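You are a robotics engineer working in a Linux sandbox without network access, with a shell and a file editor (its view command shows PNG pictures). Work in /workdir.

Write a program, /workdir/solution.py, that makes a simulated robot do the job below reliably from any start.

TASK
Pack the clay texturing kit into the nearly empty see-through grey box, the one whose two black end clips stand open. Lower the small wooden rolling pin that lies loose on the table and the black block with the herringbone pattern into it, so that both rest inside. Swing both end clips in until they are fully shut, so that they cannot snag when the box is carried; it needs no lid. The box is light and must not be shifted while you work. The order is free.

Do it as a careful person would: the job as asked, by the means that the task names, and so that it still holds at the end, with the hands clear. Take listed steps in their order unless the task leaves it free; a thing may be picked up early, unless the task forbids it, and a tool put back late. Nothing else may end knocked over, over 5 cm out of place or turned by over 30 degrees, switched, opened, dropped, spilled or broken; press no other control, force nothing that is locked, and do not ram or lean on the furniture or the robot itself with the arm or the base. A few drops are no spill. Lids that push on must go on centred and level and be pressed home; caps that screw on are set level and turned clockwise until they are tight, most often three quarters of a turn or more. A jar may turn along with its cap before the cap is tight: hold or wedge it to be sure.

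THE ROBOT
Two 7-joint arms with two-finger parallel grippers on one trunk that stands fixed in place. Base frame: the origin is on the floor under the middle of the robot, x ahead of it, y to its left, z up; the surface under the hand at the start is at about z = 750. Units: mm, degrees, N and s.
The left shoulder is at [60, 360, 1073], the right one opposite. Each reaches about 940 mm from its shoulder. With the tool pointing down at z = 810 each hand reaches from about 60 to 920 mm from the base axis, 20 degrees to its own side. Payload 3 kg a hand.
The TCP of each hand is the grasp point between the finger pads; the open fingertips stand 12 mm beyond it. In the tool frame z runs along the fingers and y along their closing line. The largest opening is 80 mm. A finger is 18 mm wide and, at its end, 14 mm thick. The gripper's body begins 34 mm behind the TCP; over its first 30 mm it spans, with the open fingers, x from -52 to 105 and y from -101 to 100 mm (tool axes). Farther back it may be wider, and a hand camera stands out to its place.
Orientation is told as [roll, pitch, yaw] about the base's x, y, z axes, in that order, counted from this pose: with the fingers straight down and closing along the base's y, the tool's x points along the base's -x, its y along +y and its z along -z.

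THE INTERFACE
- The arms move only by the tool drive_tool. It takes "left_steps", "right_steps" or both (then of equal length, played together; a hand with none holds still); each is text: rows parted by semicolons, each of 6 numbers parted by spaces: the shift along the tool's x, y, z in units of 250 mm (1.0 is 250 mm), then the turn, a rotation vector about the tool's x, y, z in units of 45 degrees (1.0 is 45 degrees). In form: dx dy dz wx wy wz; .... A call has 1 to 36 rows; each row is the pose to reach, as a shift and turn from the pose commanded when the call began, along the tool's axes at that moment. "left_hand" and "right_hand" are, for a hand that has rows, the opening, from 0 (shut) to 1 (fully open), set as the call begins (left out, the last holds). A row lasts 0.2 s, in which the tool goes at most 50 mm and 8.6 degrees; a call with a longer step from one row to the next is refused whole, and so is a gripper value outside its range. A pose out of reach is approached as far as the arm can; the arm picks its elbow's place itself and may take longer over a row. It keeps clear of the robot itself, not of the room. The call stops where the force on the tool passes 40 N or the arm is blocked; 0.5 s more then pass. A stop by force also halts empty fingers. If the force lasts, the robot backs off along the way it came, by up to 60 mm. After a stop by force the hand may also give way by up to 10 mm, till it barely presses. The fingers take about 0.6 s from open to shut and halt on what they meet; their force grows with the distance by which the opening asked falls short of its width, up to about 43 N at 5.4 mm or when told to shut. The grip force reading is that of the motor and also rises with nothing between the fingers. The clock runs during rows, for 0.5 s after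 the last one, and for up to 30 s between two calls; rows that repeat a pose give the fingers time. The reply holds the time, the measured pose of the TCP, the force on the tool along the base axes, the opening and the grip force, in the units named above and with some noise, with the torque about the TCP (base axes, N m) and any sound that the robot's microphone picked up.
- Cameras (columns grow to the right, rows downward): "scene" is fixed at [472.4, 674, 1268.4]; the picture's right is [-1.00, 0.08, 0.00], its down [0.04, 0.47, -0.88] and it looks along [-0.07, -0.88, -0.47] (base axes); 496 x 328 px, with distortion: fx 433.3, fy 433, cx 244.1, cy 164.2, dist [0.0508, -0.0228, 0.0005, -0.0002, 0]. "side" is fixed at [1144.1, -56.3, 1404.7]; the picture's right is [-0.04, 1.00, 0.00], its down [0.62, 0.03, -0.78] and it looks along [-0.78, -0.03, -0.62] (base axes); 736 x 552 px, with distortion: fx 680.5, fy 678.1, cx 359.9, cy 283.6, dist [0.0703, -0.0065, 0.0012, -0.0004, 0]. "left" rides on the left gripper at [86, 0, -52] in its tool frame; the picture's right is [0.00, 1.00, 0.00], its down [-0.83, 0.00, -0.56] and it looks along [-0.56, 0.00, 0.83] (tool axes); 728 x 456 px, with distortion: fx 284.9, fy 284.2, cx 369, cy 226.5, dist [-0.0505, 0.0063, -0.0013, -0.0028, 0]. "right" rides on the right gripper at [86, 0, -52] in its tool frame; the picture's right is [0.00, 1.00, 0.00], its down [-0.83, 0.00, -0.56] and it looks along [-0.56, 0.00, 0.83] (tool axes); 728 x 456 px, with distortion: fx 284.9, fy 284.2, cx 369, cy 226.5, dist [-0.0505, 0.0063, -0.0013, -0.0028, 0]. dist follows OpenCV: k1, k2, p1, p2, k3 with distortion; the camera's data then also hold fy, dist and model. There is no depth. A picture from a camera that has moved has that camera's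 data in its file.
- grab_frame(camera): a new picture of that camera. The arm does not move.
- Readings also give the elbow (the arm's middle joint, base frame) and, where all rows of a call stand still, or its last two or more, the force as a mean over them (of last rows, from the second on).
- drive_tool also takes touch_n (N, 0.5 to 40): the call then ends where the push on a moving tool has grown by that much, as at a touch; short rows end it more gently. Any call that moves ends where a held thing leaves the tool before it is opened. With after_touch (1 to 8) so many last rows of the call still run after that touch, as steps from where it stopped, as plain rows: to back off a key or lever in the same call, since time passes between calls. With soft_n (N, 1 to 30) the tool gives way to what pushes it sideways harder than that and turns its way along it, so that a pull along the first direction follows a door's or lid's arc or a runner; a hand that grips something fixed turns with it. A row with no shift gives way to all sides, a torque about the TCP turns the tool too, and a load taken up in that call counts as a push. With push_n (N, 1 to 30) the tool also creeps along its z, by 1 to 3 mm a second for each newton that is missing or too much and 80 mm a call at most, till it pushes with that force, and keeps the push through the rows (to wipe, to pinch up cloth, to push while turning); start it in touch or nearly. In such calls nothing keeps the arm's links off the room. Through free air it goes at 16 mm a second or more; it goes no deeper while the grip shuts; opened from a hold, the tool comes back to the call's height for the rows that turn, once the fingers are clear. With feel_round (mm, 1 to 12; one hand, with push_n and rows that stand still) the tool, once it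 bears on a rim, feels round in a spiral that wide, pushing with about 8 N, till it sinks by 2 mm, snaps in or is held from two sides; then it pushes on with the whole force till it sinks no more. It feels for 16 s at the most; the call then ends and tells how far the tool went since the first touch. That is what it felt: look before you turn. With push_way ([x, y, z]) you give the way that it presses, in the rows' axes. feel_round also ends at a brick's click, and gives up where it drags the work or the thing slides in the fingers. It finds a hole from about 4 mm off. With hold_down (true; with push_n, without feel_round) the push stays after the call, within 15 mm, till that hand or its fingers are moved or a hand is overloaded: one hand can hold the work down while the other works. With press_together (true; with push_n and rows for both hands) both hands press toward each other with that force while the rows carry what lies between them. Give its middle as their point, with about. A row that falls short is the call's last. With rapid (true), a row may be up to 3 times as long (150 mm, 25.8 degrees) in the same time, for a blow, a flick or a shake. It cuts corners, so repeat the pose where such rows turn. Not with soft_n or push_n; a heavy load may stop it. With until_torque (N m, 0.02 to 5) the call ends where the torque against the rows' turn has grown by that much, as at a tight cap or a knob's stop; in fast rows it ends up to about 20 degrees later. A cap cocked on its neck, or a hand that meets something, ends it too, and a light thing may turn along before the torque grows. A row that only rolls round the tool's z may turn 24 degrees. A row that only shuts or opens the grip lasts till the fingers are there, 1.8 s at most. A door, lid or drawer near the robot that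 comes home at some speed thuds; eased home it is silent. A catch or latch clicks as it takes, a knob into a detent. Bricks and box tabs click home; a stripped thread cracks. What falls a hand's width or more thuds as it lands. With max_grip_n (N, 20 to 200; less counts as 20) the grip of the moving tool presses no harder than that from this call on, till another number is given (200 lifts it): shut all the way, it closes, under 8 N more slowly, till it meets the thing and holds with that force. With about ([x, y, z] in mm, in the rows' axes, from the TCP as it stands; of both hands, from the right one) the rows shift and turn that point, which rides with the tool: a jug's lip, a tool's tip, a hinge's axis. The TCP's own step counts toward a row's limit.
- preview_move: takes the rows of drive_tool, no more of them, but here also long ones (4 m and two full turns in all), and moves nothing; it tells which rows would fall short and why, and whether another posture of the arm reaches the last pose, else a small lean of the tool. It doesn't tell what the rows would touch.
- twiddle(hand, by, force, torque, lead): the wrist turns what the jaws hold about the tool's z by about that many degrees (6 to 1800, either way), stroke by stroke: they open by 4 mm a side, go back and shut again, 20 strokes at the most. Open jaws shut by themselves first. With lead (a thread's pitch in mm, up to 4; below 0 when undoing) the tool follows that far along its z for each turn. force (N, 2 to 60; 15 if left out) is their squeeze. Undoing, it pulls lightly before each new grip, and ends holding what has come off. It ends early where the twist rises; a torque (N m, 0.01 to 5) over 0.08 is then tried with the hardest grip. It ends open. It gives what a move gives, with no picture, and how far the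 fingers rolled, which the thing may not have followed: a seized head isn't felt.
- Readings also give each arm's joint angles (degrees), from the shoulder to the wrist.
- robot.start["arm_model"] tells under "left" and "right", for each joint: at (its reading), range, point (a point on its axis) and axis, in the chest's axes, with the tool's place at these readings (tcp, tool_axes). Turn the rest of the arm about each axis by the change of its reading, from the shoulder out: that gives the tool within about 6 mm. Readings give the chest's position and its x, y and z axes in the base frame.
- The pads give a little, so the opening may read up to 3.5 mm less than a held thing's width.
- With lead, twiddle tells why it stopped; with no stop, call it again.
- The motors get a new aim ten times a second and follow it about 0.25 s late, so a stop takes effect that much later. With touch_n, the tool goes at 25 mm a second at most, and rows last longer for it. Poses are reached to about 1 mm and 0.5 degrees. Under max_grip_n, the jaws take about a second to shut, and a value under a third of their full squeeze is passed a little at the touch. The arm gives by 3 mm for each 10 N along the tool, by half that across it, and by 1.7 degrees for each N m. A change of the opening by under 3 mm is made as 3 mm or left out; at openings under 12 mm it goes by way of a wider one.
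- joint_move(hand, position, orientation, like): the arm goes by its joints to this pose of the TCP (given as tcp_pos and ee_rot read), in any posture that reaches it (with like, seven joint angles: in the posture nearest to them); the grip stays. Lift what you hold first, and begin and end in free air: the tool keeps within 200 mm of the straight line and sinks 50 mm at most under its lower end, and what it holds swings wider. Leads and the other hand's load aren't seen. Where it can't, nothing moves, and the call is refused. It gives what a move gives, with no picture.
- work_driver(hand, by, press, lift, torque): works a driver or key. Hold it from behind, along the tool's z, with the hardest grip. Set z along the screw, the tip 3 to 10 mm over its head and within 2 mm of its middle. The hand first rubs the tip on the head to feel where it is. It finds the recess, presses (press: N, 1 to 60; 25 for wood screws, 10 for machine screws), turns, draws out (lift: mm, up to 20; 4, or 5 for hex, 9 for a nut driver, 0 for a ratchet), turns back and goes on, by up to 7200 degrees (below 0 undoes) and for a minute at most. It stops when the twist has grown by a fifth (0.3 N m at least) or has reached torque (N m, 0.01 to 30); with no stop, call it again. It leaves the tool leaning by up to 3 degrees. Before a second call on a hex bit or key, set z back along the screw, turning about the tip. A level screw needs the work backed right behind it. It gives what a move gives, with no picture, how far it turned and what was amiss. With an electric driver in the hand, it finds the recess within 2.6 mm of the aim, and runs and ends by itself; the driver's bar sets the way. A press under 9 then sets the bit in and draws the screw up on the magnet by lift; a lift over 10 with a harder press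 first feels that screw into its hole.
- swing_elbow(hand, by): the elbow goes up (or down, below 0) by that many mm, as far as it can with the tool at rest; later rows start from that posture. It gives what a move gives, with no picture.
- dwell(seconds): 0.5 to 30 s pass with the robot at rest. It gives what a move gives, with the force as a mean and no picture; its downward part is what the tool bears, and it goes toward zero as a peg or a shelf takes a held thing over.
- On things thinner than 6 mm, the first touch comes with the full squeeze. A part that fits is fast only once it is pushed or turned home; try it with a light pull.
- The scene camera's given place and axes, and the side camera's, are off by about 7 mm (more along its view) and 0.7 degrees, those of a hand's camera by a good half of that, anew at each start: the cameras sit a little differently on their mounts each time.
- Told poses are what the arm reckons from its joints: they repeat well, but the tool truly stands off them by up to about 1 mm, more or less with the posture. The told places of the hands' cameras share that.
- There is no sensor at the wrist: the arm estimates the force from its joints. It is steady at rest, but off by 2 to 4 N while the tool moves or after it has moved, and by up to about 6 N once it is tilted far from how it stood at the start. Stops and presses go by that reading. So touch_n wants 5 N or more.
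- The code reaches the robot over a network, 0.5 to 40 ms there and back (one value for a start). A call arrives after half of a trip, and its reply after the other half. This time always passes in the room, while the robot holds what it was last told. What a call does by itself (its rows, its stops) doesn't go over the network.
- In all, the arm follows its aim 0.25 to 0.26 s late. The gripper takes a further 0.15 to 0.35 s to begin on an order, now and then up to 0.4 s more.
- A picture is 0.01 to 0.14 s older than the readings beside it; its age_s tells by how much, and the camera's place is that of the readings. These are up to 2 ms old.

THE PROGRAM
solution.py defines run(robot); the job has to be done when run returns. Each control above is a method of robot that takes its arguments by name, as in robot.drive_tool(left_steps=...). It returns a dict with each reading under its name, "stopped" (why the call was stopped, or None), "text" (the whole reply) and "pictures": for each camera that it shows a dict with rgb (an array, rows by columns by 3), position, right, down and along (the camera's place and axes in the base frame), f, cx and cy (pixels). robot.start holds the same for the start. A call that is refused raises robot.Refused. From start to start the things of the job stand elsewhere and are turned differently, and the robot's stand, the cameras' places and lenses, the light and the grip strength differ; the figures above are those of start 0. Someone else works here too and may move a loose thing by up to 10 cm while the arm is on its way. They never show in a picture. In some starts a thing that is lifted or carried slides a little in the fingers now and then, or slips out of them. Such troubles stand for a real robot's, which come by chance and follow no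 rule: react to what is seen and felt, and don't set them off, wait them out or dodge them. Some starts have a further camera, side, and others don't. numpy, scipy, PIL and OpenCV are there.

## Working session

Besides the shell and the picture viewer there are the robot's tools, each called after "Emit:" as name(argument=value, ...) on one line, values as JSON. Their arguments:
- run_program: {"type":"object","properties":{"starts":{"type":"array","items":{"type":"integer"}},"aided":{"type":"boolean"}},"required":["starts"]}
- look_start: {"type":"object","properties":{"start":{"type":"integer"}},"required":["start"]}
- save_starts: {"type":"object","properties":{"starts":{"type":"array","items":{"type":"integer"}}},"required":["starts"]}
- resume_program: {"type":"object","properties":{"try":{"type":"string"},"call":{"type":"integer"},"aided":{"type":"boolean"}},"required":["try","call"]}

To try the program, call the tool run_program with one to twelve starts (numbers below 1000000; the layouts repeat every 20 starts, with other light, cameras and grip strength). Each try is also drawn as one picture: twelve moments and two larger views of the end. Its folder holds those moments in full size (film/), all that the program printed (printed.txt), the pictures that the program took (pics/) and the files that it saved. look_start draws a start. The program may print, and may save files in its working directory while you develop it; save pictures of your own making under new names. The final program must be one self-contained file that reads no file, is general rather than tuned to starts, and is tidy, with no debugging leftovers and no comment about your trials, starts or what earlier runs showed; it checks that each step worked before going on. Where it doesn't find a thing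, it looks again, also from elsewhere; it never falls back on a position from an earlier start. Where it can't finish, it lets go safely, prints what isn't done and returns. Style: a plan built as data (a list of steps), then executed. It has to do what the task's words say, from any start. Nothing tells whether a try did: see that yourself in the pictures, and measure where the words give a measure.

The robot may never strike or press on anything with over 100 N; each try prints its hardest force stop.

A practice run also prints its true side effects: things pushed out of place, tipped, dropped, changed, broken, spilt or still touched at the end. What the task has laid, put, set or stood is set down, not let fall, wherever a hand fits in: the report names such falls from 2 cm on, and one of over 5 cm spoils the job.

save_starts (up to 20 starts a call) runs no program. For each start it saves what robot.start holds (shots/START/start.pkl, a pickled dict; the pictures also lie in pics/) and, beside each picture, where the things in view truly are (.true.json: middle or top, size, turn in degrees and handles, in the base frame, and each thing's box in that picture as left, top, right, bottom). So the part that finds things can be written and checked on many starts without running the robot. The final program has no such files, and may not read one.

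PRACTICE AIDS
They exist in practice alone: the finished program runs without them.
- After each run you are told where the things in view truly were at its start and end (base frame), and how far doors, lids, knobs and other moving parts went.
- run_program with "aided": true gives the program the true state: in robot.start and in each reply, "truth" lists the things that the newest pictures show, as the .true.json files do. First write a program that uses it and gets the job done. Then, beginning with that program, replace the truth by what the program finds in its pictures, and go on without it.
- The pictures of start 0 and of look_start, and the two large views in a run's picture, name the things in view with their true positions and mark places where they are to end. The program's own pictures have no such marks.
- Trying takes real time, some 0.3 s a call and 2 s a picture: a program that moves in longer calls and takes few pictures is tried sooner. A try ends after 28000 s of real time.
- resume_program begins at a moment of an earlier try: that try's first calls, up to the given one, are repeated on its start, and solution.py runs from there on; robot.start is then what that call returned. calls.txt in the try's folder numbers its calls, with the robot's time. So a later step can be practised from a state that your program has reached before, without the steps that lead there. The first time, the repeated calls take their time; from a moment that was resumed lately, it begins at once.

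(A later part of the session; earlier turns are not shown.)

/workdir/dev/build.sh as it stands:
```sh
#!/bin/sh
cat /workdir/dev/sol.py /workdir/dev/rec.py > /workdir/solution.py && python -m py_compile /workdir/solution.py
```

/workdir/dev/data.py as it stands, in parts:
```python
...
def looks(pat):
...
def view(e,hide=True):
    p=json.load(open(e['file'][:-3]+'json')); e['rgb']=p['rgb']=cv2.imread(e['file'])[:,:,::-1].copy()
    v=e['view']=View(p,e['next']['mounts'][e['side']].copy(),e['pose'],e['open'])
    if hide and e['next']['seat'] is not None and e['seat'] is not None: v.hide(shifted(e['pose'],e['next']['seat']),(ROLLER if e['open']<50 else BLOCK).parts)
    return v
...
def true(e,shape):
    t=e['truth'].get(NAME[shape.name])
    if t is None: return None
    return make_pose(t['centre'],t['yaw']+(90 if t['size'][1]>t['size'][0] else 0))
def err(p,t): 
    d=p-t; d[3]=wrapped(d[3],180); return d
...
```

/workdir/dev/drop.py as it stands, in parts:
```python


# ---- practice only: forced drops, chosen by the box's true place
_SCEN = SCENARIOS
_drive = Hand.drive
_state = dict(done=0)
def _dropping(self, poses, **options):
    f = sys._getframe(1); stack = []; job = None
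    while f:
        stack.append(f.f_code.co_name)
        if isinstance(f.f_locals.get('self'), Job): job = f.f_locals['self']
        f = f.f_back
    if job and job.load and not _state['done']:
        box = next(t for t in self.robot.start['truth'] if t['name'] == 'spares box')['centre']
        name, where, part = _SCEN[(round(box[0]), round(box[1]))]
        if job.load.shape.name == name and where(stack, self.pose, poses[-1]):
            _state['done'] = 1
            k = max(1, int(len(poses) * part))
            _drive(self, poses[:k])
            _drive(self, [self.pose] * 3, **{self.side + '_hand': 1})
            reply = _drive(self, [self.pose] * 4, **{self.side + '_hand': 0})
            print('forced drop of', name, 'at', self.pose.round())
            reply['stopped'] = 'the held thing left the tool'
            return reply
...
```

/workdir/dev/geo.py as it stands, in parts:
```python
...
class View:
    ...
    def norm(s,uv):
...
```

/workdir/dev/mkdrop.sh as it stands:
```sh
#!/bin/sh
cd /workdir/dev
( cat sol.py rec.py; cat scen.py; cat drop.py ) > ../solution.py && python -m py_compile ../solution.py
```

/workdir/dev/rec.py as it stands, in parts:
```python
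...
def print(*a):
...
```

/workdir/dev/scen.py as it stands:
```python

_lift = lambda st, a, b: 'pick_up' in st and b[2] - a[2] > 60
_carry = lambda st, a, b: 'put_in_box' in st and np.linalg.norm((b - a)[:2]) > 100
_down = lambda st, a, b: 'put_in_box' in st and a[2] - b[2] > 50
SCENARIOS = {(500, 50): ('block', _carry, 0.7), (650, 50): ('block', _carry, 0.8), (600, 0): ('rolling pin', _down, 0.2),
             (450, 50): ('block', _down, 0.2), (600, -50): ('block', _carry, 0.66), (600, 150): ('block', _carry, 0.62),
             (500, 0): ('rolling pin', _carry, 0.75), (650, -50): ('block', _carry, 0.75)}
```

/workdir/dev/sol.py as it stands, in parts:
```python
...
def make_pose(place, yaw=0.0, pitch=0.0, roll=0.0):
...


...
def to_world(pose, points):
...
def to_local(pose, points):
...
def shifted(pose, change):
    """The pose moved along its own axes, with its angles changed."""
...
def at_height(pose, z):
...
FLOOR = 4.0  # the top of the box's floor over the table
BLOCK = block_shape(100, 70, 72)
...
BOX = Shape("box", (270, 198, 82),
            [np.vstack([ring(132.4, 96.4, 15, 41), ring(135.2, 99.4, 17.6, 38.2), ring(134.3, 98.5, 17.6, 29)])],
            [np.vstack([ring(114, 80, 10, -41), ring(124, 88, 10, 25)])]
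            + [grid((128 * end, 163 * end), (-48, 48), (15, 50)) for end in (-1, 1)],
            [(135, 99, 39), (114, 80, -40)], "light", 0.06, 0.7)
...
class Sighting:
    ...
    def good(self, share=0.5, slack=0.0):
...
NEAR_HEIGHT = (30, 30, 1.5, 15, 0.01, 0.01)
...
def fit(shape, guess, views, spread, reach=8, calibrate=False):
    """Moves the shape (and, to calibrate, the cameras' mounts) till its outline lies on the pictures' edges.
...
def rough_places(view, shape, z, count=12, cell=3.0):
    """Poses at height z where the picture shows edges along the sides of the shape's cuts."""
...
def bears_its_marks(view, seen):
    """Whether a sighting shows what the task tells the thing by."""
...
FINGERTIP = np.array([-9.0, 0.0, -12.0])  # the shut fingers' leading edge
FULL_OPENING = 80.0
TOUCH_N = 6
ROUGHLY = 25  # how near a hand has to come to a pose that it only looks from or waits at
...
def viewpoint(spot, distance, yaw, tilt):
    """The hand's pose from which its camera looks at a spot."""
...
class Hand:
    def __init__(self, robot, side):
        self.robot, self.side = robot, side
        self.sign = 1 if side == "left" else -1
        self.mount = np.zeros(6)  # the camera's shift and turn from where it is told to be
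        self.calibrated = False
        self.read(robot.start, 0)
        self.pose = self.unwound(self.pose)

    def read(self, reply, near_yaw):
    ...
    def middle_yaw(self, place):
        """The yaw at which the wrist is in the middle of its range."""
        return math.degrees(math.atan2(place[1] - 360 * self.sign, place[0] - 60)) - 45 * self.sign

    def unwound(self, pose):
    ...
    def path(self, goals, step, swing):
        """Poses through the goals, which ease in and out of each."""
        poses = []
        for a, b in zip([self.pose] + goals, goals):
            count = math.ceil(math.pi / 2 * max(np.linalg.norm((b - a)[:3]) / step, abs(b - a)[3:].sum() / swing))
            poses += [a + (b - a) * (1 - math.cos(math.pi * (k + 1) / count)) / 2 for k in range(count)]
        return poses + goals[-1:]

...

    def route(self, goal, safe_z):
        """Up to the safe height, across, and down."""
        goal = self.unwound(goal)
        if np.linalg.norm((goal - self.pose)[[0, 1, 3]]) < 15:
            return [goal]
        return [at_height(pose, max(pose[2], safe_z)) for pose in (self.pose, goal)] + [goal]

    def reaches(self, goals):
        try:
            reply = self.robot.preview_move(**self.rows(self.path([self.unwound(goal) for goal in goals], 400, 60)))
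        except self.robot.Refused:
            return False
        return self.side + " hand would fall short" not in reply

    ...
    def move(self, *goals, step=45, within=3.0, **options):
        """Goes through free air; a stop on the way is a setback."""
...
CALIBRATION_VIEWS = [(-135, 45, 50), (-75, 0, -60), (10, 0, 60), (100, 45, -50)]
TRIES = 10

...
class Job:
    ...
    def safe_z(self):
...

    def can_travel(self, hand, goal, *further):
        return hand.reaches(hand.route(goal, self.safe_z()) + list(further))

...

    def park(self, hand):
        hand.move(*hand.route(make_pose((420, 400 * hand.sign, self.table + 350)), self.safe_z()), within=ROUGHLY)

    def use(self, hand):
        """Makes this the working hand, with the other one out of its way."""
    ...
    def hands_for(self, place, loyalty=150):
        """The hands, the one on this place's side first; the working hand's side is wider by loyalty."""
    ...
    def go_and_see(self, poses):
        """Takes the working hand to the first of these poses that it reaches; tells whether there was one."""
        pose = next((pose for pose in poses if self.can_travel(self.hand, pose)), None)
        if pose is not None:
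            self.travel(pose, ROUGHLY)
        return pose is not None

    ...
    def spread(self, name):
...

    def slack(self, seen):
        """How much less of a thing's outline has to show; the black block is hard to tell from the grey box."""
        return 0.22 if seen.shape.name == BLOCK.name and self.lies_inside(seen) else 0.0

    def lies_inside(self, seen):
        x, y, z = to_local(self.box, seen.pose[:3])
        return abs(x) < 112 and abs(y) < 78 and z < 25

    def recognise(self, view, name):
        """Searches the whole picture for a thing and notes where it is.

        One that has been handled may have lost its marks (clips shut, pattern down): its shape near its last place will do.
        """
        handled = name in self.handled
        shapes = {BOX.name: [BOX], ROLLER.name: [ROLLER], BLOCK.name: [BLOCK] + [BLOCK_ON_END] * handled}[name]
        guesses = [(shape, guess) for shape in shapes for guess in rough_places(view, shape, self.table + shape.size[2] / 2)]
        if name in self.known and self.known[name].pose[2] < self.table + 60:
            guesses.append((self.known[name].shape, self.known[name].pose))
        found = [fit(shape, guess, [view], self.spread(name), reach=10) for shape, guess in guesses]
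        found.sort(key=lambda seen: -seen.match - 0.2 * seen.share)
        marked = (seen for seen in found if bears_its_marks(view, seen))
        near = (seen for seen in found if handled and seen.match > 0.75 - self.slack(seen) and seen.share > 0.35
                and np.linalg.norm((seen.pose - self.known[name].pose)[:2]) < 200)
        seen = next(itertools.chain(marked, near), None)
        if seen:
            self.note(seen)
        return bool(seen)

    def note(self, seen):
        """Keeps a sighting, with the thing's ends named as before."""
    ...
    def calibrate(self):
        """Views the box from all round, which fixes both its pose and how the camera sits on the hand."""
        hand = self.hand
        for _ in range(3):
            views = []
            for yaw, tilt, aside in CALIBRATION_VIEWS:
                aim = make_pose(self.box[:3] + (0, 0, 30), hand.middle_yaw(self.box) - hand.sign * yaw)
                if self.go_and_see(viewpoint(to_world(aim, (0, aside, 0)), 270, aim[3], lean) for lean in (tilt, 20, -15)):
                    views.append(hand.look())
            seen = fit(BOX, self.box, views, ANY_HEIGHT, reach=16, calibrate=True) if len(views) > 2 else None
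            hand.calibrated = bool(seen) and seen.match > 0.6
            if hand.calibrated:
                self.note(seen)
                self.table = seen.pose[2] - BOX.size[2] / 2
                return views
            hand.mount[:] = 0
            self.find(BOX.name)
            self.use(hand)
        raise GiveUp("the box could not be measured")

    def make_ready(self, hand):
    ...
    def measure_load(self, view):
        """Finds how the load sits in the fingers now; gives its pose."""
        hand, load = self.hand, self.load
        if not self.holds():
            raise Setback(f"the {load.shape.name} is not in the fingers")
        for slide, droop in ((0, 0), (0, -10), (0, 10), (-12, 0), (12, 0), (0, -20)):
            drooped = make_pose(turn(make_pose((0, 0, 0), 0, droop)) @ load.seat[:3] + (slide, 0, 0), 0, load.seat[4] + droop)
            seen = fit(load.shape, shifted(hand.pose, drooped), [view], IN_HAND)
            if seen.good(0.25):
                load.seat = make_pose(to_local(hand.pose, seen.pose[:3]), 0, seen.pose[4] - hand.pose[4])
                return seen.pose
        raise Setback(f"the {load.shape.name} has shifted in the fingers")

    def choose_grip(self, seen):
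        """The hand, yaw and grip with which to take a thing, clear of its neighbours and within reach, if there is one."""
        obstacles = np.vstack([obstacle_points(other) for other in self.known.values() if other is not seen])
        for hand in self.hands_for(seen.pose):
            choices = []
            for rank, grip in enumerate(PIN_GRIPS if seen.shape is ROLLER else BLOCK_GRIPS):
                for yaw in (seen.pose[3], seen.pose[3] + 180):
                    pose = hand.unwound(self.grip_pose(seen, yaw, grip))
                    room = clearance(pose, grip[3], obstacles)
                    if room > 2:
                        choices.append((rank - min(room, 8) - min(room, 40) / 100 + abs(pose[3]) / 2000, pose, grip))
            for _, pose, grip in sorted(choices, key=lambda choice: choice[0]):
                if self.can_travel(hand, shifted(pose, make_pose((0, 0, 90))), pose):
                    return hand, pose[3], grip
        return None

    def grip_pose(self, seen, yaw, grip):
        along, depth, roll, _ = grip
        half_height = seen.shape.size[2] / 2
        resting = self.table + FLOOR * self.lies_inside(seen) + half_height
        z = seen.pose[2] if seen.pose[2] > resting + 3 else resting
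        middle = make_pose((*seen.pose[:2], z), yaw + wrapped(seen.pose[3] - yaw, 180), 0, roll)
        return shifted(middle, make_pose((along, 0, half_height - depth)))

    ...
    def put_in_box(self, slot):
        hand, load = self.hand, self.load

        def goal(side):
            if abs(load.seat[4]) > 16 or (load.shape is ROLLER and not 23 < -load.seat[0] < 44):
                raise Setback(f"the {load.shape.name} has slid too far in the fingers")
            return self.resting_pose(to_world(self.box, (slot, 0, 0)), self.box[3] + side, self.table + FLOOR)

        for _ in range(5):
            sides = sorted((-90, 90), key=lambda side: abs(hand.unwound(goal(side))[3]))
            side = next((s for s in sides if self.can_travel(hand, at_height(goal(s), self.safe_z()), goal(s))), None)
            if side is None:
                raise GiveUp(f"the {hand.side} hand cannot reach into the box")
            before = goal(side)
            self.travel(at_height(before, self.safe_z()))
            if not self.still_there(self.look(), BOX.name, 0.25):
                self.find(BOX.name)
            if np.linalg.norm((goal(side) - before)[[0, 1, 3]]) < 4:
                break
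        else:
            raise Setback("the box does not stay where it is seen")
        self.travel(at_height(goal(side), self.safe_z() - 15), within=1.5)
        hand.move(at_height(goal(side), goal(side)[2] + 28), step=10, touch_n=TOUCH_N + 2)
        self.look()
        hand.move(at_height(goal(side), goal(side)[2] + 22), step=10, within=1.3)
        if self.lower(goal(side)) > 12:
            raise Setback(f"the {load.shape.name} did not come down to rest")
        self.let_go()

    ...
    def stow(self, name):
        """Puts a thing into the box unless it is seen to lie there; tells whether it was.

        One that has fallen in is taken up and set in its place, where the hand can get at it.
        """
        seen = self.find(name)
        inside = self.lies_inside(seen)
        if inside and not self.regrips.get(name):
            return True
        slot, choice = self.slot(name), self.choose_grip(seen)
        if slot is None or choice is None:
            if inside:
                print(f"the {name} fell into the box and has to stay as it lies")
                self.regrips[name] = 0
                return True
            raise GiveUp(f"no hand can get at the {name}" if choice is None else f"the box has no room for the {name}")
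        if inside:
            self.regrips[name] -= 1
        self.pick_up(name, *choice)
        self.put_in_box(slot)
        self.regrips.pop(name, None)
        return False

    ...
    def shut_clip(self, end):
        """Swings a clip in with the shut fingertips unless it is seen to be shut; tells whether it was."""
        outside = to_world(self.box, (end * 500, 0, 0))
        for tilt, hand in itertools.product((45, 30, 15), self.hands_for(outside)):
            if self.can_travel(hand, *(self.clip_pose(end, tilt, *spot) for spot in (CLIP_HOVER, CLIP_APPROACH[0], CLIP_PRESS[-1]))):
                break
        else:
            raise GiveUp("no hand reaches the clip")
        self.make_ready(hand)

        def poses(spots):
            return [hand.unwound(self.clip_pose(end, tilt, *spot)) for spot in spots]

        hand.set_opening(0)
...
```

```bash
cd /workdir/dev; cat > tv.py <<'EOF'
import sys,pickle,glob,numpy as np
np.set_printoptions(suppress=True,precision=0,linewidth=220)
L=pickle.load(open(glob.glob('/workdir/runs/*'+sys.argv[1])[-1]+'/log.pkl','rb')); last=None; prev=None
for e in L:
    if e['kind']=='print':
        if prev: print('   >>',e['text'][:70],'|',prev)
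        continue
    o=e['out']; s=e['side']
    if e['kind']=='drive_tool': prev='n%d %.1fs %s o%.0f f%.0f %s'%(e['n'],o['clock'],np.r_[o[s+'_tcp_pos'],o[s+'_ee_rot'][2]],o[s+'_opening'],o[s+'_finger_force'],o.get('heard',''))
    if e['kind']=='drive_tool' and 'grip' in e['stack']: print('   grip',prev)
    if e['kind']=='grab_frame' and 'find' in e['stack']:
        now=[(t['name'][-5:],*[int(x) for x in t['centre']],int(t['yaw']),t.get('tilt')) for t in o.get('truth',[]) if t['name'] in('spares box','black pattern block','thick wooden roller')]
        if sorted(now)!=last: print(e['n'],sorted(now))
        last=sorted(now)
EOF
python tv.py 012_start22; python lv.py 012_start20 | grep -B6 'fell short' | cut -c1-170; python lv.py 012_start20 | grep -B5 'has shifted\|no longer' | grep -A1 look | cut -c1-170
```

```text
4 [('block', 620, -300, 786, -90, 0), ('oller', 790, -225, 766, -90, 0), ('s box', 600, 0, 791, 0, 0)]
   >> done: find and measure the box | n15 26.6s [481.  52. 975. 178.] o80 f0 
   grip n30 51.0s [ 790. -254.  769.  -90.] o32 f40 
   >> forced drop of rolling pin at [629.  10. 908.   0.   2.  -0.] | n40 65.7s [629.  10. 908.   0.] o0 f31 
   >> trying again: the right hand was stopped: the held thing left the tool | n40 65.7s [629.  10. 908.   0.] o0 f31 
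44 [('block', 620, -300, 786, -90, 0), ('oller', 598, 102, 771, 0, 43), ('s box', 600, 0, 791, 0, 0)]
   >> the rolling pin fell into the box and has to stay as it lies | n43 68.7s [ 646.   13. 1048.    0.] o0 f31 
   >> done: lay the rolling pin in the box | n43 68.7s [ 646.   13. 1048.    0.] o0 f31 
   grip n56 87.6s [ 619. -297.  808.   90.] o70 f40 
   >> trying again: the right hand was stopped: stopped in row 7 (right hand | n61 93.5s [ 614. -238.  930.   69.] o5 f0 thud
64 [('block', 619, -268, 786, -103, 0), ('oller', 598, 102, 771, 0, 43), ('s box', 600, 0, 791, 0, 0)]
   grip n73 112.7s [ 618. -264.  807.   77.] o70 f40 
   >> trying again: the right hand was stopped: stopped in row 5 (right hand | n76 115.6s [ 619. -264.  907.   77.] o60 f0 
   grip n89 136.8s [ 619. -265.  808.   76.] o70 f40 
   >> trying again: the right hand was stopped: stopped in row 9 (right hand | n94 142.8s [ 610. -177.  930.   45.] o0 f28 thud
97 [('block', 607, -233, 786, -130, 0), ('oller', 597, 122, 770, 0, 36), ('s box', 600, 22, 791, 1, 0)]
   grip n106 160.2s [ 606. -229.  807.   50.] o70 f40 
   >> trying again: the right hand was stopped: stopped in row 6 (right hand | n109 163.5s [ 606. -229.  921.   50.] o19 f0 
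113 [('block', 595, -220, 786, -112, 0), ('oller', 597, 122, 770, 0, 36), ('s box', 600, 22, 791, 1, 0)]
   grip n122 183.0s [ 595. -217.  807.   67.] o70 f40 
   >> trying again: the right hand was stopped: stopped in row 5 (right hand | n125 185.9s [ 594. -217.  901.   67.] o60 f0 
129 [('block', 595, -218, 786, -113, 0), ('oller', 597, 122, 770, 0, 36), ('s box', 600, 22, 791, 1, 0)]
   grip n138 205.6s [ 595. -215.  808.   67.] o70 f40 
154 [('block', 600, -33, 790, -179, 0), ('oller', 597, 122, 770, 0, 36), ('s box', 600, 22, 791, 1, 0)]
   >> done: set the block in the box | n153 228.3s [ 648.  -31. 1049.    0.] o80 f0 
   >> done: shut the clip at the block's end | n164 250.0s [ 602. -168.  916.  -89.] o0 f31 
   >> done: shut the clip at the other end | n190 305.4s [598. 214. 916.  91.] o0 f31 
   >> done: see that the rolling pin is still inside | n193 311.0s [ 643.  126. 1049.    0.] o0 f31 
   >> done: see that the block is still inside | n196 314.4s [ 648.  -34. 1049.   -0.] o0 f31 
   >> done: take the hands away | n198 320.5s [ 420.  400. 1101.    0.] o0 f31 
39 l choose_grip/can_travel SHORT row 3, 4, 5, 6 (row 3: the arm would meet the other arm; short by 157.0 mm and 21.0 degrees; no clear posture reaches the last pose from
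40 l choose_grip/can_travel SHORT row 3, 4 (row 3: the arm would meet the other arm; short by 11.0 mm and 2.0 degrees; another posture of the arm reaches the last pose)
41 l choose_grip/can_travel SHORT row 3, 4, 5, 6 (row 3: the arm would meet the other arm; short by 134.0 mm and 19.0 degrees; no clear posture reaches the last pose from
43 38s r pick_up/make_ready/use/park/move/_dropping [ 723.8 -180.9 1051.2    0.1   21.6    0.2] o80 [0 1 0]  
44 39s r pick_up/make_ready/use/park/move/_dropping [ 723.6 -182.3 1052.6    0.1   21.7    0.2] o80 [-1  0  0]  
45 40s r pick_up/make_ready/use/park/move/_dropping [ 722.5 -183.2 1053.4    0.1   21.7    0.2] o80 [0 0 1]  
   >> trying again: the right hand fell short of its goal
95    look r find rolli [-0.6  2.1 -2.8 -0.5] 0.93/1.00 | block [-14.5  -3.5  -1.9 -89.8] 0.41/1.00 | box [-0.8  0.7  1.   0.4] 0.96/1.00 
97 119s r pick_up/set_opening/_dropping [ 549.8  -48.  1049.3    0.    22.1    0.2] o80 [ 0  1 -1]  
--
99    look r pick_up/measure  
   >> trying again: the block is no longer where it was seen
--
110    look r pick_up/measure block [-0.1  2.3  0.8  1. ] 0.47/0.60 
111 140s r pick_up/grip/_dropping [509.1  -0.6 813.5  27.4   0.2  -0.3] o72 [ 0 -1  0]  
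--
113    look r pick_up  seat [-18.    0.  -23.8   0. ]
   >> trying again: the block has shifted in the fingers
--
126    look r pick_up/measure block [-0.1  2.1  0.6  0.6] 0.53/0.60 
127 162s r pick_up/grip/_dropping [507.5   1.2 812.8  27.6  -0.2   0.1] o72 [ 0 -1  0]  
--
129    look r pick_up  seat [-17.7   0.  -23.1   0. ]
   >> trying again: the block has shifted in the fingers
```

```bash
cd /workdir/dev; python lv.py 012_start20 16 52 | cut -c1-215 | awk 'NR<=9 || NR>20'; python - <<'EOF'
import pickle,numpy as np
L=pickle.load(open('/workdir/runs/012_start20/log.pkl','rb'))
for e in L:
    if e['kind']=='drive_tool' and 12<e['n']<52: print(e['n'],e['out']['right_joint angles'],e['out']['right_elbow'],{k:v for k,v in e['out'].items() if 'short' in k or 'note' in k})
S=pickle.load(open('/workdir/shots/0/start.pkl','rb')); print([j['range'] for j in S['arm_model']['right']['joints']] if 'joints' in S['arm_model']['right'] else S['arm_model']['right'])
EOF
```

```text
16    look r measure_box/calibrate box [-0.6  0.7  1.   0. ] 0.87/0.96 
   >> done: find and measure the box
18 34s r find/go_and_see/travel/move/_dropping [ 714.9 -160.1 1047.     9.1   22.8   -0.2] o80 [-1  0  0]  
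19 36s r find/go_and_see/travel/move/_dropping [ 731.5 -173.8 1048.9    0.1   22.2    0.2] o80 [-1  0 -1]  
20    look r find rolli [-0.6  1.   1.   0.1] 1.00/1.00 | box [-2.8  1.3  1.   0.4] 0.94/0.42 
21 r choose_grip/can_travel SHORT row 1, 2, 3, 4, 5, 6 (row 1: joint 4 at its end (1 is at the shoulder); short by 23.0 mm and 16.0 degrees; another posture of the arm reaches the last pose)
22 r choose_grip/can_travel SHORT row 1, 2, 3, 4, 5, 6 (row 1: joint 4 at its end (1 is at the shoulder); short by 17.0 mm and 12.0 degrees; another posture of the arm reaches the last pose)
23 r choose_grip/can_travel SHORT row 1, 2, 3, 4, 5, 6 (row 1: joint 4 at its end (1 is at the shoulder); short by 23.0 mm and 16.0 degrees; another posture of the arm reaches the last pose)
24 r choose_grip/can_travel SHORT row 1, 2, 3, 4, 5, 6 (row 1: joint 4 at its end (1 is at the shoulder); short by 17.0 mm and 12.0 degrees; another posture of the arm reaches the last pose)
36 l choose_grip/can_travel SHORT row 3, 4, 5, 6 (row 3: the arm would meet the other arm; short by 33.0 mm and 5.0 degrees; no clear posture reaches the last pose from here; it does with the tool turned by [0.0, -3
37 l choose_grip/can_travel SHORT row 3, 4, 5, 6 (row 3: the arm would meet the other arm; short by 112.0 mm and 16.0 degrees; no clear posture reaches the last pose from here; it does with the tool turned by [-21.0
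38 l choose_grip/can_travel SHORT row 3, 4, 5, 6 (row 3: the arm would meet the other arm; short by 123.0 mm and 16.0 degrees; no clear posture reaches the last pose from here)
39 l choose_grip/can_travel SHORT row 3, 4, 5, 6 (row 3: the arm would meet the other arm; short by 157.0 mm and 21.0 degrees; no clear posture reaches the last pose from here)
40 l choose_grip/can_travel SHORT row 3, 4 (row 3: the arm would meet the other arm; short by 11.0 mm and 2.0 degrees; another posture of the arm reaches the last pose)
41 l choose_grip/can_travel SHORT row 3, 4, 5, 6 (row 3: the arm would meet the other arm; short by 134.0 mm and 19.0 degrees; no clear posture reaches the last pose from here)
43 38s r pick_up/make_ready/use/park/move/_dropping [ 723.8 -180.9 1051.2    0.1   21.6    0.2] o80 [0 1 0]  
44 39s r pick_up/make_ready/use/park/move/_dropping [ 723.6 -182.3 1052.6    0.1   21.7    0.2] o80 [-1  0  0]  
45 40s r pick_up/make_ready/use/park/move/_dropping [ 722.5 -183.2 1053.4    0.1   21.7    0.2] o80 [0 0 1]  
   >> trying again: the right hand fell short of its goal
47 42s r find/go_and_see/travel/move/_dropping [ 733.8 -174.3 1049.3    0.3   21.6   -0.2] o80 [ 0 -1  0]  
48    look r find rolli [-0.2  0.5  1.  -0. ] 1.00/1.00 | box [-1.6  0.3  1.   0.4] 0.94/0.42 
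50 45s r pick_up/set_opening/_dropping [ 734.2 -174.  1049.2    0.3   21.4   -0.1] o55 [ 0 -1  0]  
51 51s r pick_up/travel/move/_dropping [ 690.  -206.   860.   -89.8    0.1    0.2] o55 [ 0 -1  0]  
52    look r pick_up/measure rolli [-0.9  1.5  1.2 -0. ] 1.00/0.88 
15 [31.4, 1.7, 28.2, 137.8, -77.6, 34.9, -63.9] [109.9, -284.0, 1387.1] {}
18 [13.6, 49.9, 5.6, 43.9, -1.1, 109.0, 8.8] [345.3, -282.8, 1214.0] {}
19 [12.0, 62.5, 7.0, 20.9, 0.1, 118.0, 16.4] [368.9, -284.1, 1145.9] {}
43 [12.7, 69.9, 6.7, 6.5, -0.3, 124.5, 15.9] [375.1, -279.0, 1105.0] {}
44 [12.6, 69.6, 6.7, 6.8, -0.3, 124.5, 15.9] [375.1, -280.2, 1105.9] {}
45 [12.6, 70.0, 6.7, 6.0, -0.3, 125.0, 15.8] [375.1, -279.9, 1104.0] {}
47 [21.0, 60.7, -26.6, 26.5, 26.7, 116.5, 10.1] [364.0, -283.1, 1163.1] {}
50 [20.9, 60.7, -26.3, 26.4, 26.5, 116.3, 10.2] [364.0, -283.1, 1163.1] {}
51 [55.7, 45.2, -47.8, 102.6, 42.2, 51.5, 78.4] [258.9, -176.9, 1256.1] {}
{'at': [1.75, -3.58, 0.32, 113.32, 0.0, 70.33, 2.08], 'range': [[-164.0, 164.0], [-99.0, 99.0], [-164.0, 164.0], [6.0, 174.0], [-164.0, 164.0], [-33.0, 179.0], [-209.0, 119.0]], 'point': [[60.0, -360.0, 0.0], [60.0, -360.0, 0.0], [40.3, -360.6, 315.4], [122.6, -357.6, 320.5], [511.6, -343.6, 268.5], [511.6, -343.6, 268.5], [599.4, -340.4, 161.4]], 'axis': [[0.0, 0.0, 1.0], [-0.0306, 0.9995, 0.0], [-0.0624, -0.0019, 0.9981], [-0.0361, 0.9993, -0.0003], [0.9406, 0.0339, -0.3378], [-0.0361, 0.9993, -0.0004], [-0.0012, -0.0004, -1.0]], 'slides': [False, False, False, False, False, False, False], 'tcp': [599.3, -340.5, 61.4], 'tool_axes': [[-1.0, 0.0001, 0.0012], [0.0001, 1.0, -0.0004], [-0.0012, -0.0004, -1.0]]}
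```

```bash
cd /workdir/dev; cat > t11.py <<'EOF'
from data import *
import pickle
# stretch of poses reached vs joint 4
rows=[]
for run in sorted(glob.glob('/workdir/runs/0[01][0-9]_*'))[10:]:
    try: L=pickle.load(open(run+'/log.pkl','rb'))
    except: continue
    for e in L:
        if e['kind']=='drive_tool':
            o=e['out']; s=e['side']; p=make_pose(o[s+'_tcp_pos'],*o[s+'_ee_rot'][::-1])
            d=np.linalg.norm(to_world(p,(0,0,207))-(60,360 if s=='left' else -360,1073))
            rows.append((d,o[s+'_joint angles'][3],'go_and_see' in e['stack'] or 'calibrate' in e['stack'], 'shut_clip' in e['stack']))
R=np.array(rows)
for lo in range(720,820,10):
    m=(R[:,0]>lo)&(R[:,0]<=lo+10)
    if m.any(): print(lo,m.sum(),'j4',R[m,1].min(),R[m,1].max(),'views',R[m,2].sum(),'clip',R[m,3].sum())
class H(Hand):
    def __init__(s,sign): s.sign=sign
for sign in (-1,1):
  h=H(sign)
  for x,y in ((450,-50),(650,-50),(650,50),(600,150),(650,150),(450,150)):
    box=make_pose((x,y,791)); out=[]
    for yaw,tilt,aside in CALIBRATION_VIEWS:
        aim=make_pose(box[:3]+(0,0,30),h.middle_yaw(box)-sign*yaw)
        out.append([int(np.linalg.norm(to_world(viewpoint(to_world(aim,(0,aside,0)),270,aim[3],l),(0,0,207))-(60,360*sign,1073))) for l in (tilt,20,-15)])
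    print(sign,x,y,out)
EOF
python t11.py
```

```text
720 47 j4 74.9 83.6 views 23.0 clip 8.0
730 56 j4 72.0 80.3 views 7.0 clip 3.0
740 55 j4 68.6 76.4 views 15.0 clip 7.0
750 29 j4 63.6 72.9 views 14.0 clip 0.0
760 18 j4 56.3 64.4 views 13.0 clip 2.0
770 115 j4 6.0 63.8 views 12.0 clip 3.0
780 65 j4 6.5 58.4 views 31.0 clip 0.0
790 33 j4 20.9 50.3 views 12.0 clip 0.0
800 13 j4 27.5 42.6 views 5.0 clip 0.0
-1 450 -50 [[611, 575, 577], [472, 592, 380], [459, 546, 403], [367, 465, 645]]
-1 650 -50 [[765, 737, 739], [634, 754, 541], [621, 707, 563], [517, 625, 810]]
-1 650 50 [[814, 788, 789], [684, 805, 592], [671, 757, 613], [565, 675, 861]]
-1 600 150 [[837, 811, 813], [708, 829, 615], [695, 780, 637], [588, 699, 885]]
-1 650 150 [[872, 848, 849], [744, 865, 652], [731, 817, 673], [623, 735, 922]]
-1 450 150 [[742, 713, 715], [610, 731, 517], [597, 683, 539], [494, 602, 786]]
1 450 -50 [[582, 544, 546], [596, 707, 515], [621, 695, 573], [341, 464, 664]]
1 650 -50 [[721, 691, 692], [744, 857, 661], [769, 845, 719], [487, 611, 812]]
1 650 50 [[673, 640, 642], [694, 806, 611], [719, 794, 669], [437, 561, 761]]
1 600 150 [[594, 557, 559], [609, 720, 528], [634, 708, 586], [354, 477, 677]]
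1 650 150 [[636, 602, 604], [655, 766, 572], [679, 754, 631], [398, 522, 722]]
1 450 150 [[476, 430, 432], [479, 586, 401], [503, 576, 459], [231, 348, 546]]
```

```bash
cd /workdir/dev; cat > t12.py <<'EOF'
from data import *
from multiprocessing import Pool
def job(e):
    v=view(e); t=true(e,BLOCK); z=e['table']+36
    out=[]
    G=rough_places(v,BLOCK,z)
    for gs in (G,G+[g+(0,0,0,90,0,0) for g in G[:6]]):
        F=sorted((fit(BLOCK,g,[v],NEAR_HEIGHT,10) for g in gs),key=lambda s:-s.match-.2*s.share)
        m=next((s for s in F if bears_its_marks(v,s)),None)
        n=next((s for s in F if np.linalg.norm((s.pose-t)[:2])<200 and s.share>.35),None)
        s=m or n
        w=max([f.match for f in F if np.linalg.norm((f.pose-t)[:2])>40 and np.linalg.norm((f.pose-t)[:2])<200]+[0])
        out.append('%s %s %.2f wrong %.2f'%('M' if m else 'n',err(s.pose,t)[:4].round(0),s.match,w))
    return '%s %d t%s  '%(e['run'],e['n'],e['truth']['black pattern block'].get('tilt'))+' | '.join(out)
es=[e for e in looks('012*') if 'find' in e['stack'] and e['seat'] is None and true(e,BLOCK) is not None and true(e,BLOCK)[2]>788]
with Pool(6) as p: print('\n'.join(p.map(job,es)))
EOF
python t12.py
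```

```text
012_start20 95 t90  M [-14.  -4.  -2. -90.] 0.41 wrong 0.37 | M [-14.  -4.  -2. -90.] 0.41 wrong 0.37
012_start20 103 t90  n [-0.  2. -2.  0.] 0.76 wrong 0.45 | n [-0.  2. -2.  0.] 0.76 wrong 0.45
012_start20 119 t90  n [-0.  1. -2. -0.] 0.79 wrong 0.27 | M [-15.  -1.  -2.  89.] 0.36 wrong 0.27
012_start20 135 t90  n [-1.  1. -2.  0.] 0.82 wrong 0.41 | n [-1.  1. -2.  0.] 0.82 wrong 0.41
012_start20 176 t90  n [ 1. -0. -2. -1.] 0.67 wrong 0.30 | n [ 1. -0. -2. -1.] 0.67 wrong 0.30
012_start20 179 t90  n [ 1.  1. -2.  0.] 0.81 wrong 0.30 | n [ 1.  1. -2.  0.] 0.81 wrong 0.30
012_start21 81 t0  M [ 9.  6. -4. -3.] 0.61 wrong 0.39 | M [ 9.  6. -4. -3.] 0.61 wrong 0.39
012_start21 109 t0  M [ 2.  1. -5. -1.] 0.81 wrong 0.56 | M [ 2.  1. -5. -1.] 0.81 wrong 0.56
012_start21 149 t0  M [ 2.  2. -5.  0.] 0.49 wrong 0.38 | M [ 2.  2. -5.  0.] 0.49 wrong 0.38
012_start21 153 t0  M [ 3.  0. -5. -0.] 0.67 wrong 0.46 | M [ 3.  0. -5. -0.] 0.67 wrong 0.46
012_start22 154 t0  M [-0.  2. -5. -1.] 0.88 wrong 0.48 | M [-0.  2. -5. -1.] 0.88 wrong 0.48
012_start22 194 t0  M [ 2. -1. -4. -0.] 0.89 wrong 0.34 | M [ 2. -1. -4. -0.] 0.89 wrong 0.34
012_start22 197 t0  M [ 2.  1. -4. -1.] 0.92 wrong 0.35 | M [ 2.  1. -4. -1.] 0.92 wrong 0.35
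012_start24 71 t0  M [-1. -1. -6. -0.] 0.77 wrong 0.38 | M [-1. -1. -6. -0.] 0.77 wrong 0.38
012_start24 96 t0  M [ 0. -2. -6.  0.] 0.73 wrong 0.28 | M [ 0. -2. -6.  0.] 0.73 wrong 0.28
012_start24 139 t0  M [-0. -0. -4.  1.] 0.54 wrong 0.41 | M [-0. -0. -4.  1.] 0.54 wrong 0.41
012_start24 142 t0  M [-0. -0. -4.  0.] 0.68 wrong 0.39 | M [-0. -0. -4.  0.] 0.68 wrong 0.39
012_start26 68 t90  n [-4.  8. -3. -1.] 0.62 wrong 0.39 | n [-4.  8. -3. -1.] 0.63 wrong 0.39
012_start26 95 t90  n [-0. -1. -3.  1.] 0.73 wrong 0.41 | n [-0. -1. -3.  1.] 0.73 wrong 0.41
012_start26 137 t90  n [-1. -1. -3.  0.] 0.65 wrong 0.36 | n [-1. -1. -3.  0.] 0.65 wrong 0.36
012_start26 141 t90  n [ -7. -15.  -3.  90.] 0.61 wrong 0.46 | n [ -7. -15.  -3.  90.] 0.61 wrong 0.46
012_start38 70 t180  n [-1. -1. -4.  0.] 0.70 wrong 0.34 | n [-1. -1. -4.  0.] 0.70 wrong 0.34
012_start38 95 t180  n [-1. -2. -4. -1.] 0.89 wrong 0.47 | n [-1. -2. -4. -1.] 0.89 wrong 0.47
012_start38 140 t180  n [-48. 160.  -3.   1.] 0.47 wrong 0.47 | n [-48. 160.  -3.   1.] 0.47 wrong 0.47
012_start38 144 t180  n [-1. -1. -3. -0.] 0.78 wrong 0.53 | n [-1. -1. -3. -0.] 0.78 wrong 0.53
```

```bash
cd /workdir/dev; python - <<'EOF'
s=open('sol.py').read()
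def rep(a,b,n=1):
    global s
    assert s.count(a)==n,(a,s.count(a))
    s=s.replace(a,b)
rep('''FULL_OPENING = 80.0
''','''WRIST = np.array([0.0, 0.0, 207.0])
EASY_REACH = 775  # from the shoulder to the wrist; nearer full stretch the arm may stall
FULL_OPENING = 80.0
''')
rep('''        self.mount = np.zeros(6)  # the camera's''','''        self.shoulder = np.array([60.0, 360.0 * self.sign, 1073.0])
        self.mount = np.zeros(6)  # the camera's''')
rep('''        return math.degrees(math.atan2(place[1] - 360 * self.sign, place[0] - 60)) - 45 * self.sign
''','''        return math.degrees(math.atan2(place[1] - self.shoulder[1], place[0] - self.shoulder[0])) - 45 * self.sign

    def at_ease(self, pose):
        return np.linalg.norm(to_world(pose, WRIST) - self.shoulder) < EASY_REACH
''')
rep('''            count = math.ceil(math.pi / 2 * max(np.linalg.norm((b - a)[:3]) / step, abs(b - a)[3:].sum() / swing))
''','''            rolls_only = not np.r_[(b - a)[:3], a[4:], b[4:]].any()  # the wrist alone turns faster
            angle = abs(b - a)[3:].sum() / (2.5 if rolls_only else 1)
            count = math.ceil(math.pi / 2 * max(np.linalg.norm((b - a)[:3]) / step, angle / swing))
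''')
a=s.index('    def route(self, goal'); b=s.index('    def reaches(self')
s=s[:a]+'''    def route(self, goal, safe_z, turn_first=False):
        """Up to the safe height, across, and down."""
        goal = self.unwound(goal)
        if np.linalg.norm((goal - self.pose)[[0, 1, 3]]) < 15:
            return [goal]
        up, across = (at_height(pose, max(pose[2], safe_z)) for pose in (self.pose, goal))
        if turn_first:
            return [make_pose(up[:3], up[3]), make_pose(up[:3], goal[3]), across, goal]
        return [up, across, goal]

'''+s[b:]
a=s.index('    def can_travel(self'); b=s.index('    def park(self')
s=s[:a]+'''    def route(self, goal):
        """A load is turned before it is carried, not while it hangs over the box's wall."""
        return self.hand.route(goal, self.safe_z(), turn_first=bool(self.load))

    def can_travel(self, goal, *further):
        return self.hand.reaches(self.route(goal) + list(further))

    def travel(self, goal, within=3.0):
        self.hand.move(*self.route(goal), step=35 if self.load else 45, within=within)

'''+s[b:]
rep('''if self.can_travel(self.hand, pose)), None)''','''if self.hand.at_ease(pose) and self.can_travel(pose)), None)''')
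rep('''                if self.go_and_see(viewpoint(to_world(aim, (0, aside, 0)), 270, aim[3], lean) for lean in (tilt, 20, -15)):
''','''                stands = ((tilt, aside), (20, aside), (20, -aside), (-15, aside))
                if self.go_and_see(viewpoint(to_world(aim, (0, y, 0)), 270, aim[3], lean) for lean, y in stands):
''')
rep('''                if self.can_travel(hand, shifted(pose, make_pose((0, 0, 90))), pose):
''','''                self.use(hand)
                if self.can_travel(shifted(pose, make_pose((0, 0, 90))), pose):
''')
rep('self.can_travel(hand, at_height(goal(s)','self.can_travel(at_height(goal(s)')
rep('''        for tilt, hand in itertools.product((45, 30, 15), self.hands_for(outside)):
            if self.can_travel(hand, *(''','''        for tilt, hand in itertools.product((45, 30, 15), self.hands_for(outside)):
            self.use(hand)
            if self.can_travel(*(''')
# inside tests by pose
rep('''    def slack(self, seen):
        """How much less of a thing's outline has to show; the black block is hard to tell from the grey box."""
        return 0.22 if seen.shape.name == BLOCK.name and self.lies_inside(seen) else 0.0

    def lies_inside(self, seen):
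        x, y, z = to_local(self.box, seen.pose[:3])
        return abs(x) < 112 and abs(y) < 78 and z < 25
''','''    def slack(self, seen):
        """How much less of a thing's outline has to show; the black block is hard to tell from the grey box."""
        return 0.22 if seen.shape.name == BLOCK.name and self.over_floor(seen.pose) else 0.0

    def over_floor(self, pose):
        return BOX.name in self.known and (abs(to_local(self.box, pose[:3])[:2]) < (112, 78)).all()

    def at_rest(self, shape, pose):
        """The pose at the height where a thing rests there, on the table or on the box's floor."""
        return at_height(pose, self.table + FLOOR * (shape is not BOX and self.over_floor(pose)) + shape.size[2] / 2)
''')
rep('''        guesses = [(shape, guess) for shape in shapes for guess in rough_places(view, shape, self.table + shape.size[2] / 2)]
        if name in self.known and self.known[name].pose[2] < self.table + 60:
            guesses.append((self.known[name].shape, self.known[name].pose))
        found = [fit(shape, guess, [view], self.spread(name), reach=10) for shape, guess in guesses]
        found.sort(key=lambda seen: -seen.match - 0.2 * seen.share)
        marked = (seen for seen in found if bears_its_marks(view, seen))
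        near = (seen for seen in found if handled and seen.match > 0.75 - self.slack(seen) and seen.share > 0.35
                and np.linalg.norm((seen.pose - self.known[name].pose)[:2]) < 200)
        seen = next(itertools.chain(marked, near), None)
        if seen:
            self.note(seen)
        return bool(seen)
''','''        guesses = [(shape, guess) for shape in shapes for guess in rough_places(view, shape, self.table + shape.size[2] / 2)]
        if name in self.known:
            guesses.append((self.known[name].shape, self.known[name].pose))
        found = [fit(shape, self.at_rest(shape, guess), [view], self.spread(name), reach=10) for shape, guess in guesses]
        for seen in sorted(found, key=lambda seen: -seen.match - 0.2 * seen.share):
            near = handled and np.linalg.norm((seen.pose - self.known[name].pose)[:2]) < 200
            if bears_its_marks(view, seen) or (near and seen.match > 0.75 - self.slack(seen) and seen.share > 0.35):
                self.note(seen)
                return True
        return False
''')
rep('''        half_height = seen.shape.size[2] / 2
        resting = self.table + FLOOR * self.lies_inside(seen) + half_height
        z = seen.pose[2] if seen.pose[2] > resting + 3 else resting
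''','''        resting = self.at_rest(seen.shape, seen.pose)[2]
        z = seen.pose[2] if seen.pose[2] > resting + 3 else resting
''')
rep('make_pose((along, 0, half_height - depth))','make_pose((along, 0, seen.shape.size[2] / 2 - depth))')
rep('inside = self.lies_inside(seen)','inside = self.over_floor(seen.pose)')
rep('if seen.good(0.25):','if seen.good(0.25, self.slack(seen)):')
open('sol.py','w').write(s)
EOF
grep -n 'lies_inside\|can_travel' sol.py; sh mkdrop.sh
```

```text
576:    def can_travel(self, goal, *further):
598:        pose = next((pose for pose in poses if self.hand.at_ease(pose) and self.can_travel(pose)), None)
747:                if self.can_travel(shifted(pose, make_pose((0, 0, 90))), pose):
825:            side = next((s for s in sides if self.can_travel(at_height(goal(s), self.safe_z()), goal(s))), None)
915:            if self.can_travel(*(self.clip_pose(end, tilt, *spot) for spot in (CLIP_HOVER, CLIP_APPROACH[0], CLIP_PRESS[-1]))):
```

```bash
cd /workdir/dev; sed -i 's/^TRIES = 10/TRIES = 20/' sol.py; sh build.sh
```

```text
(no output)
```

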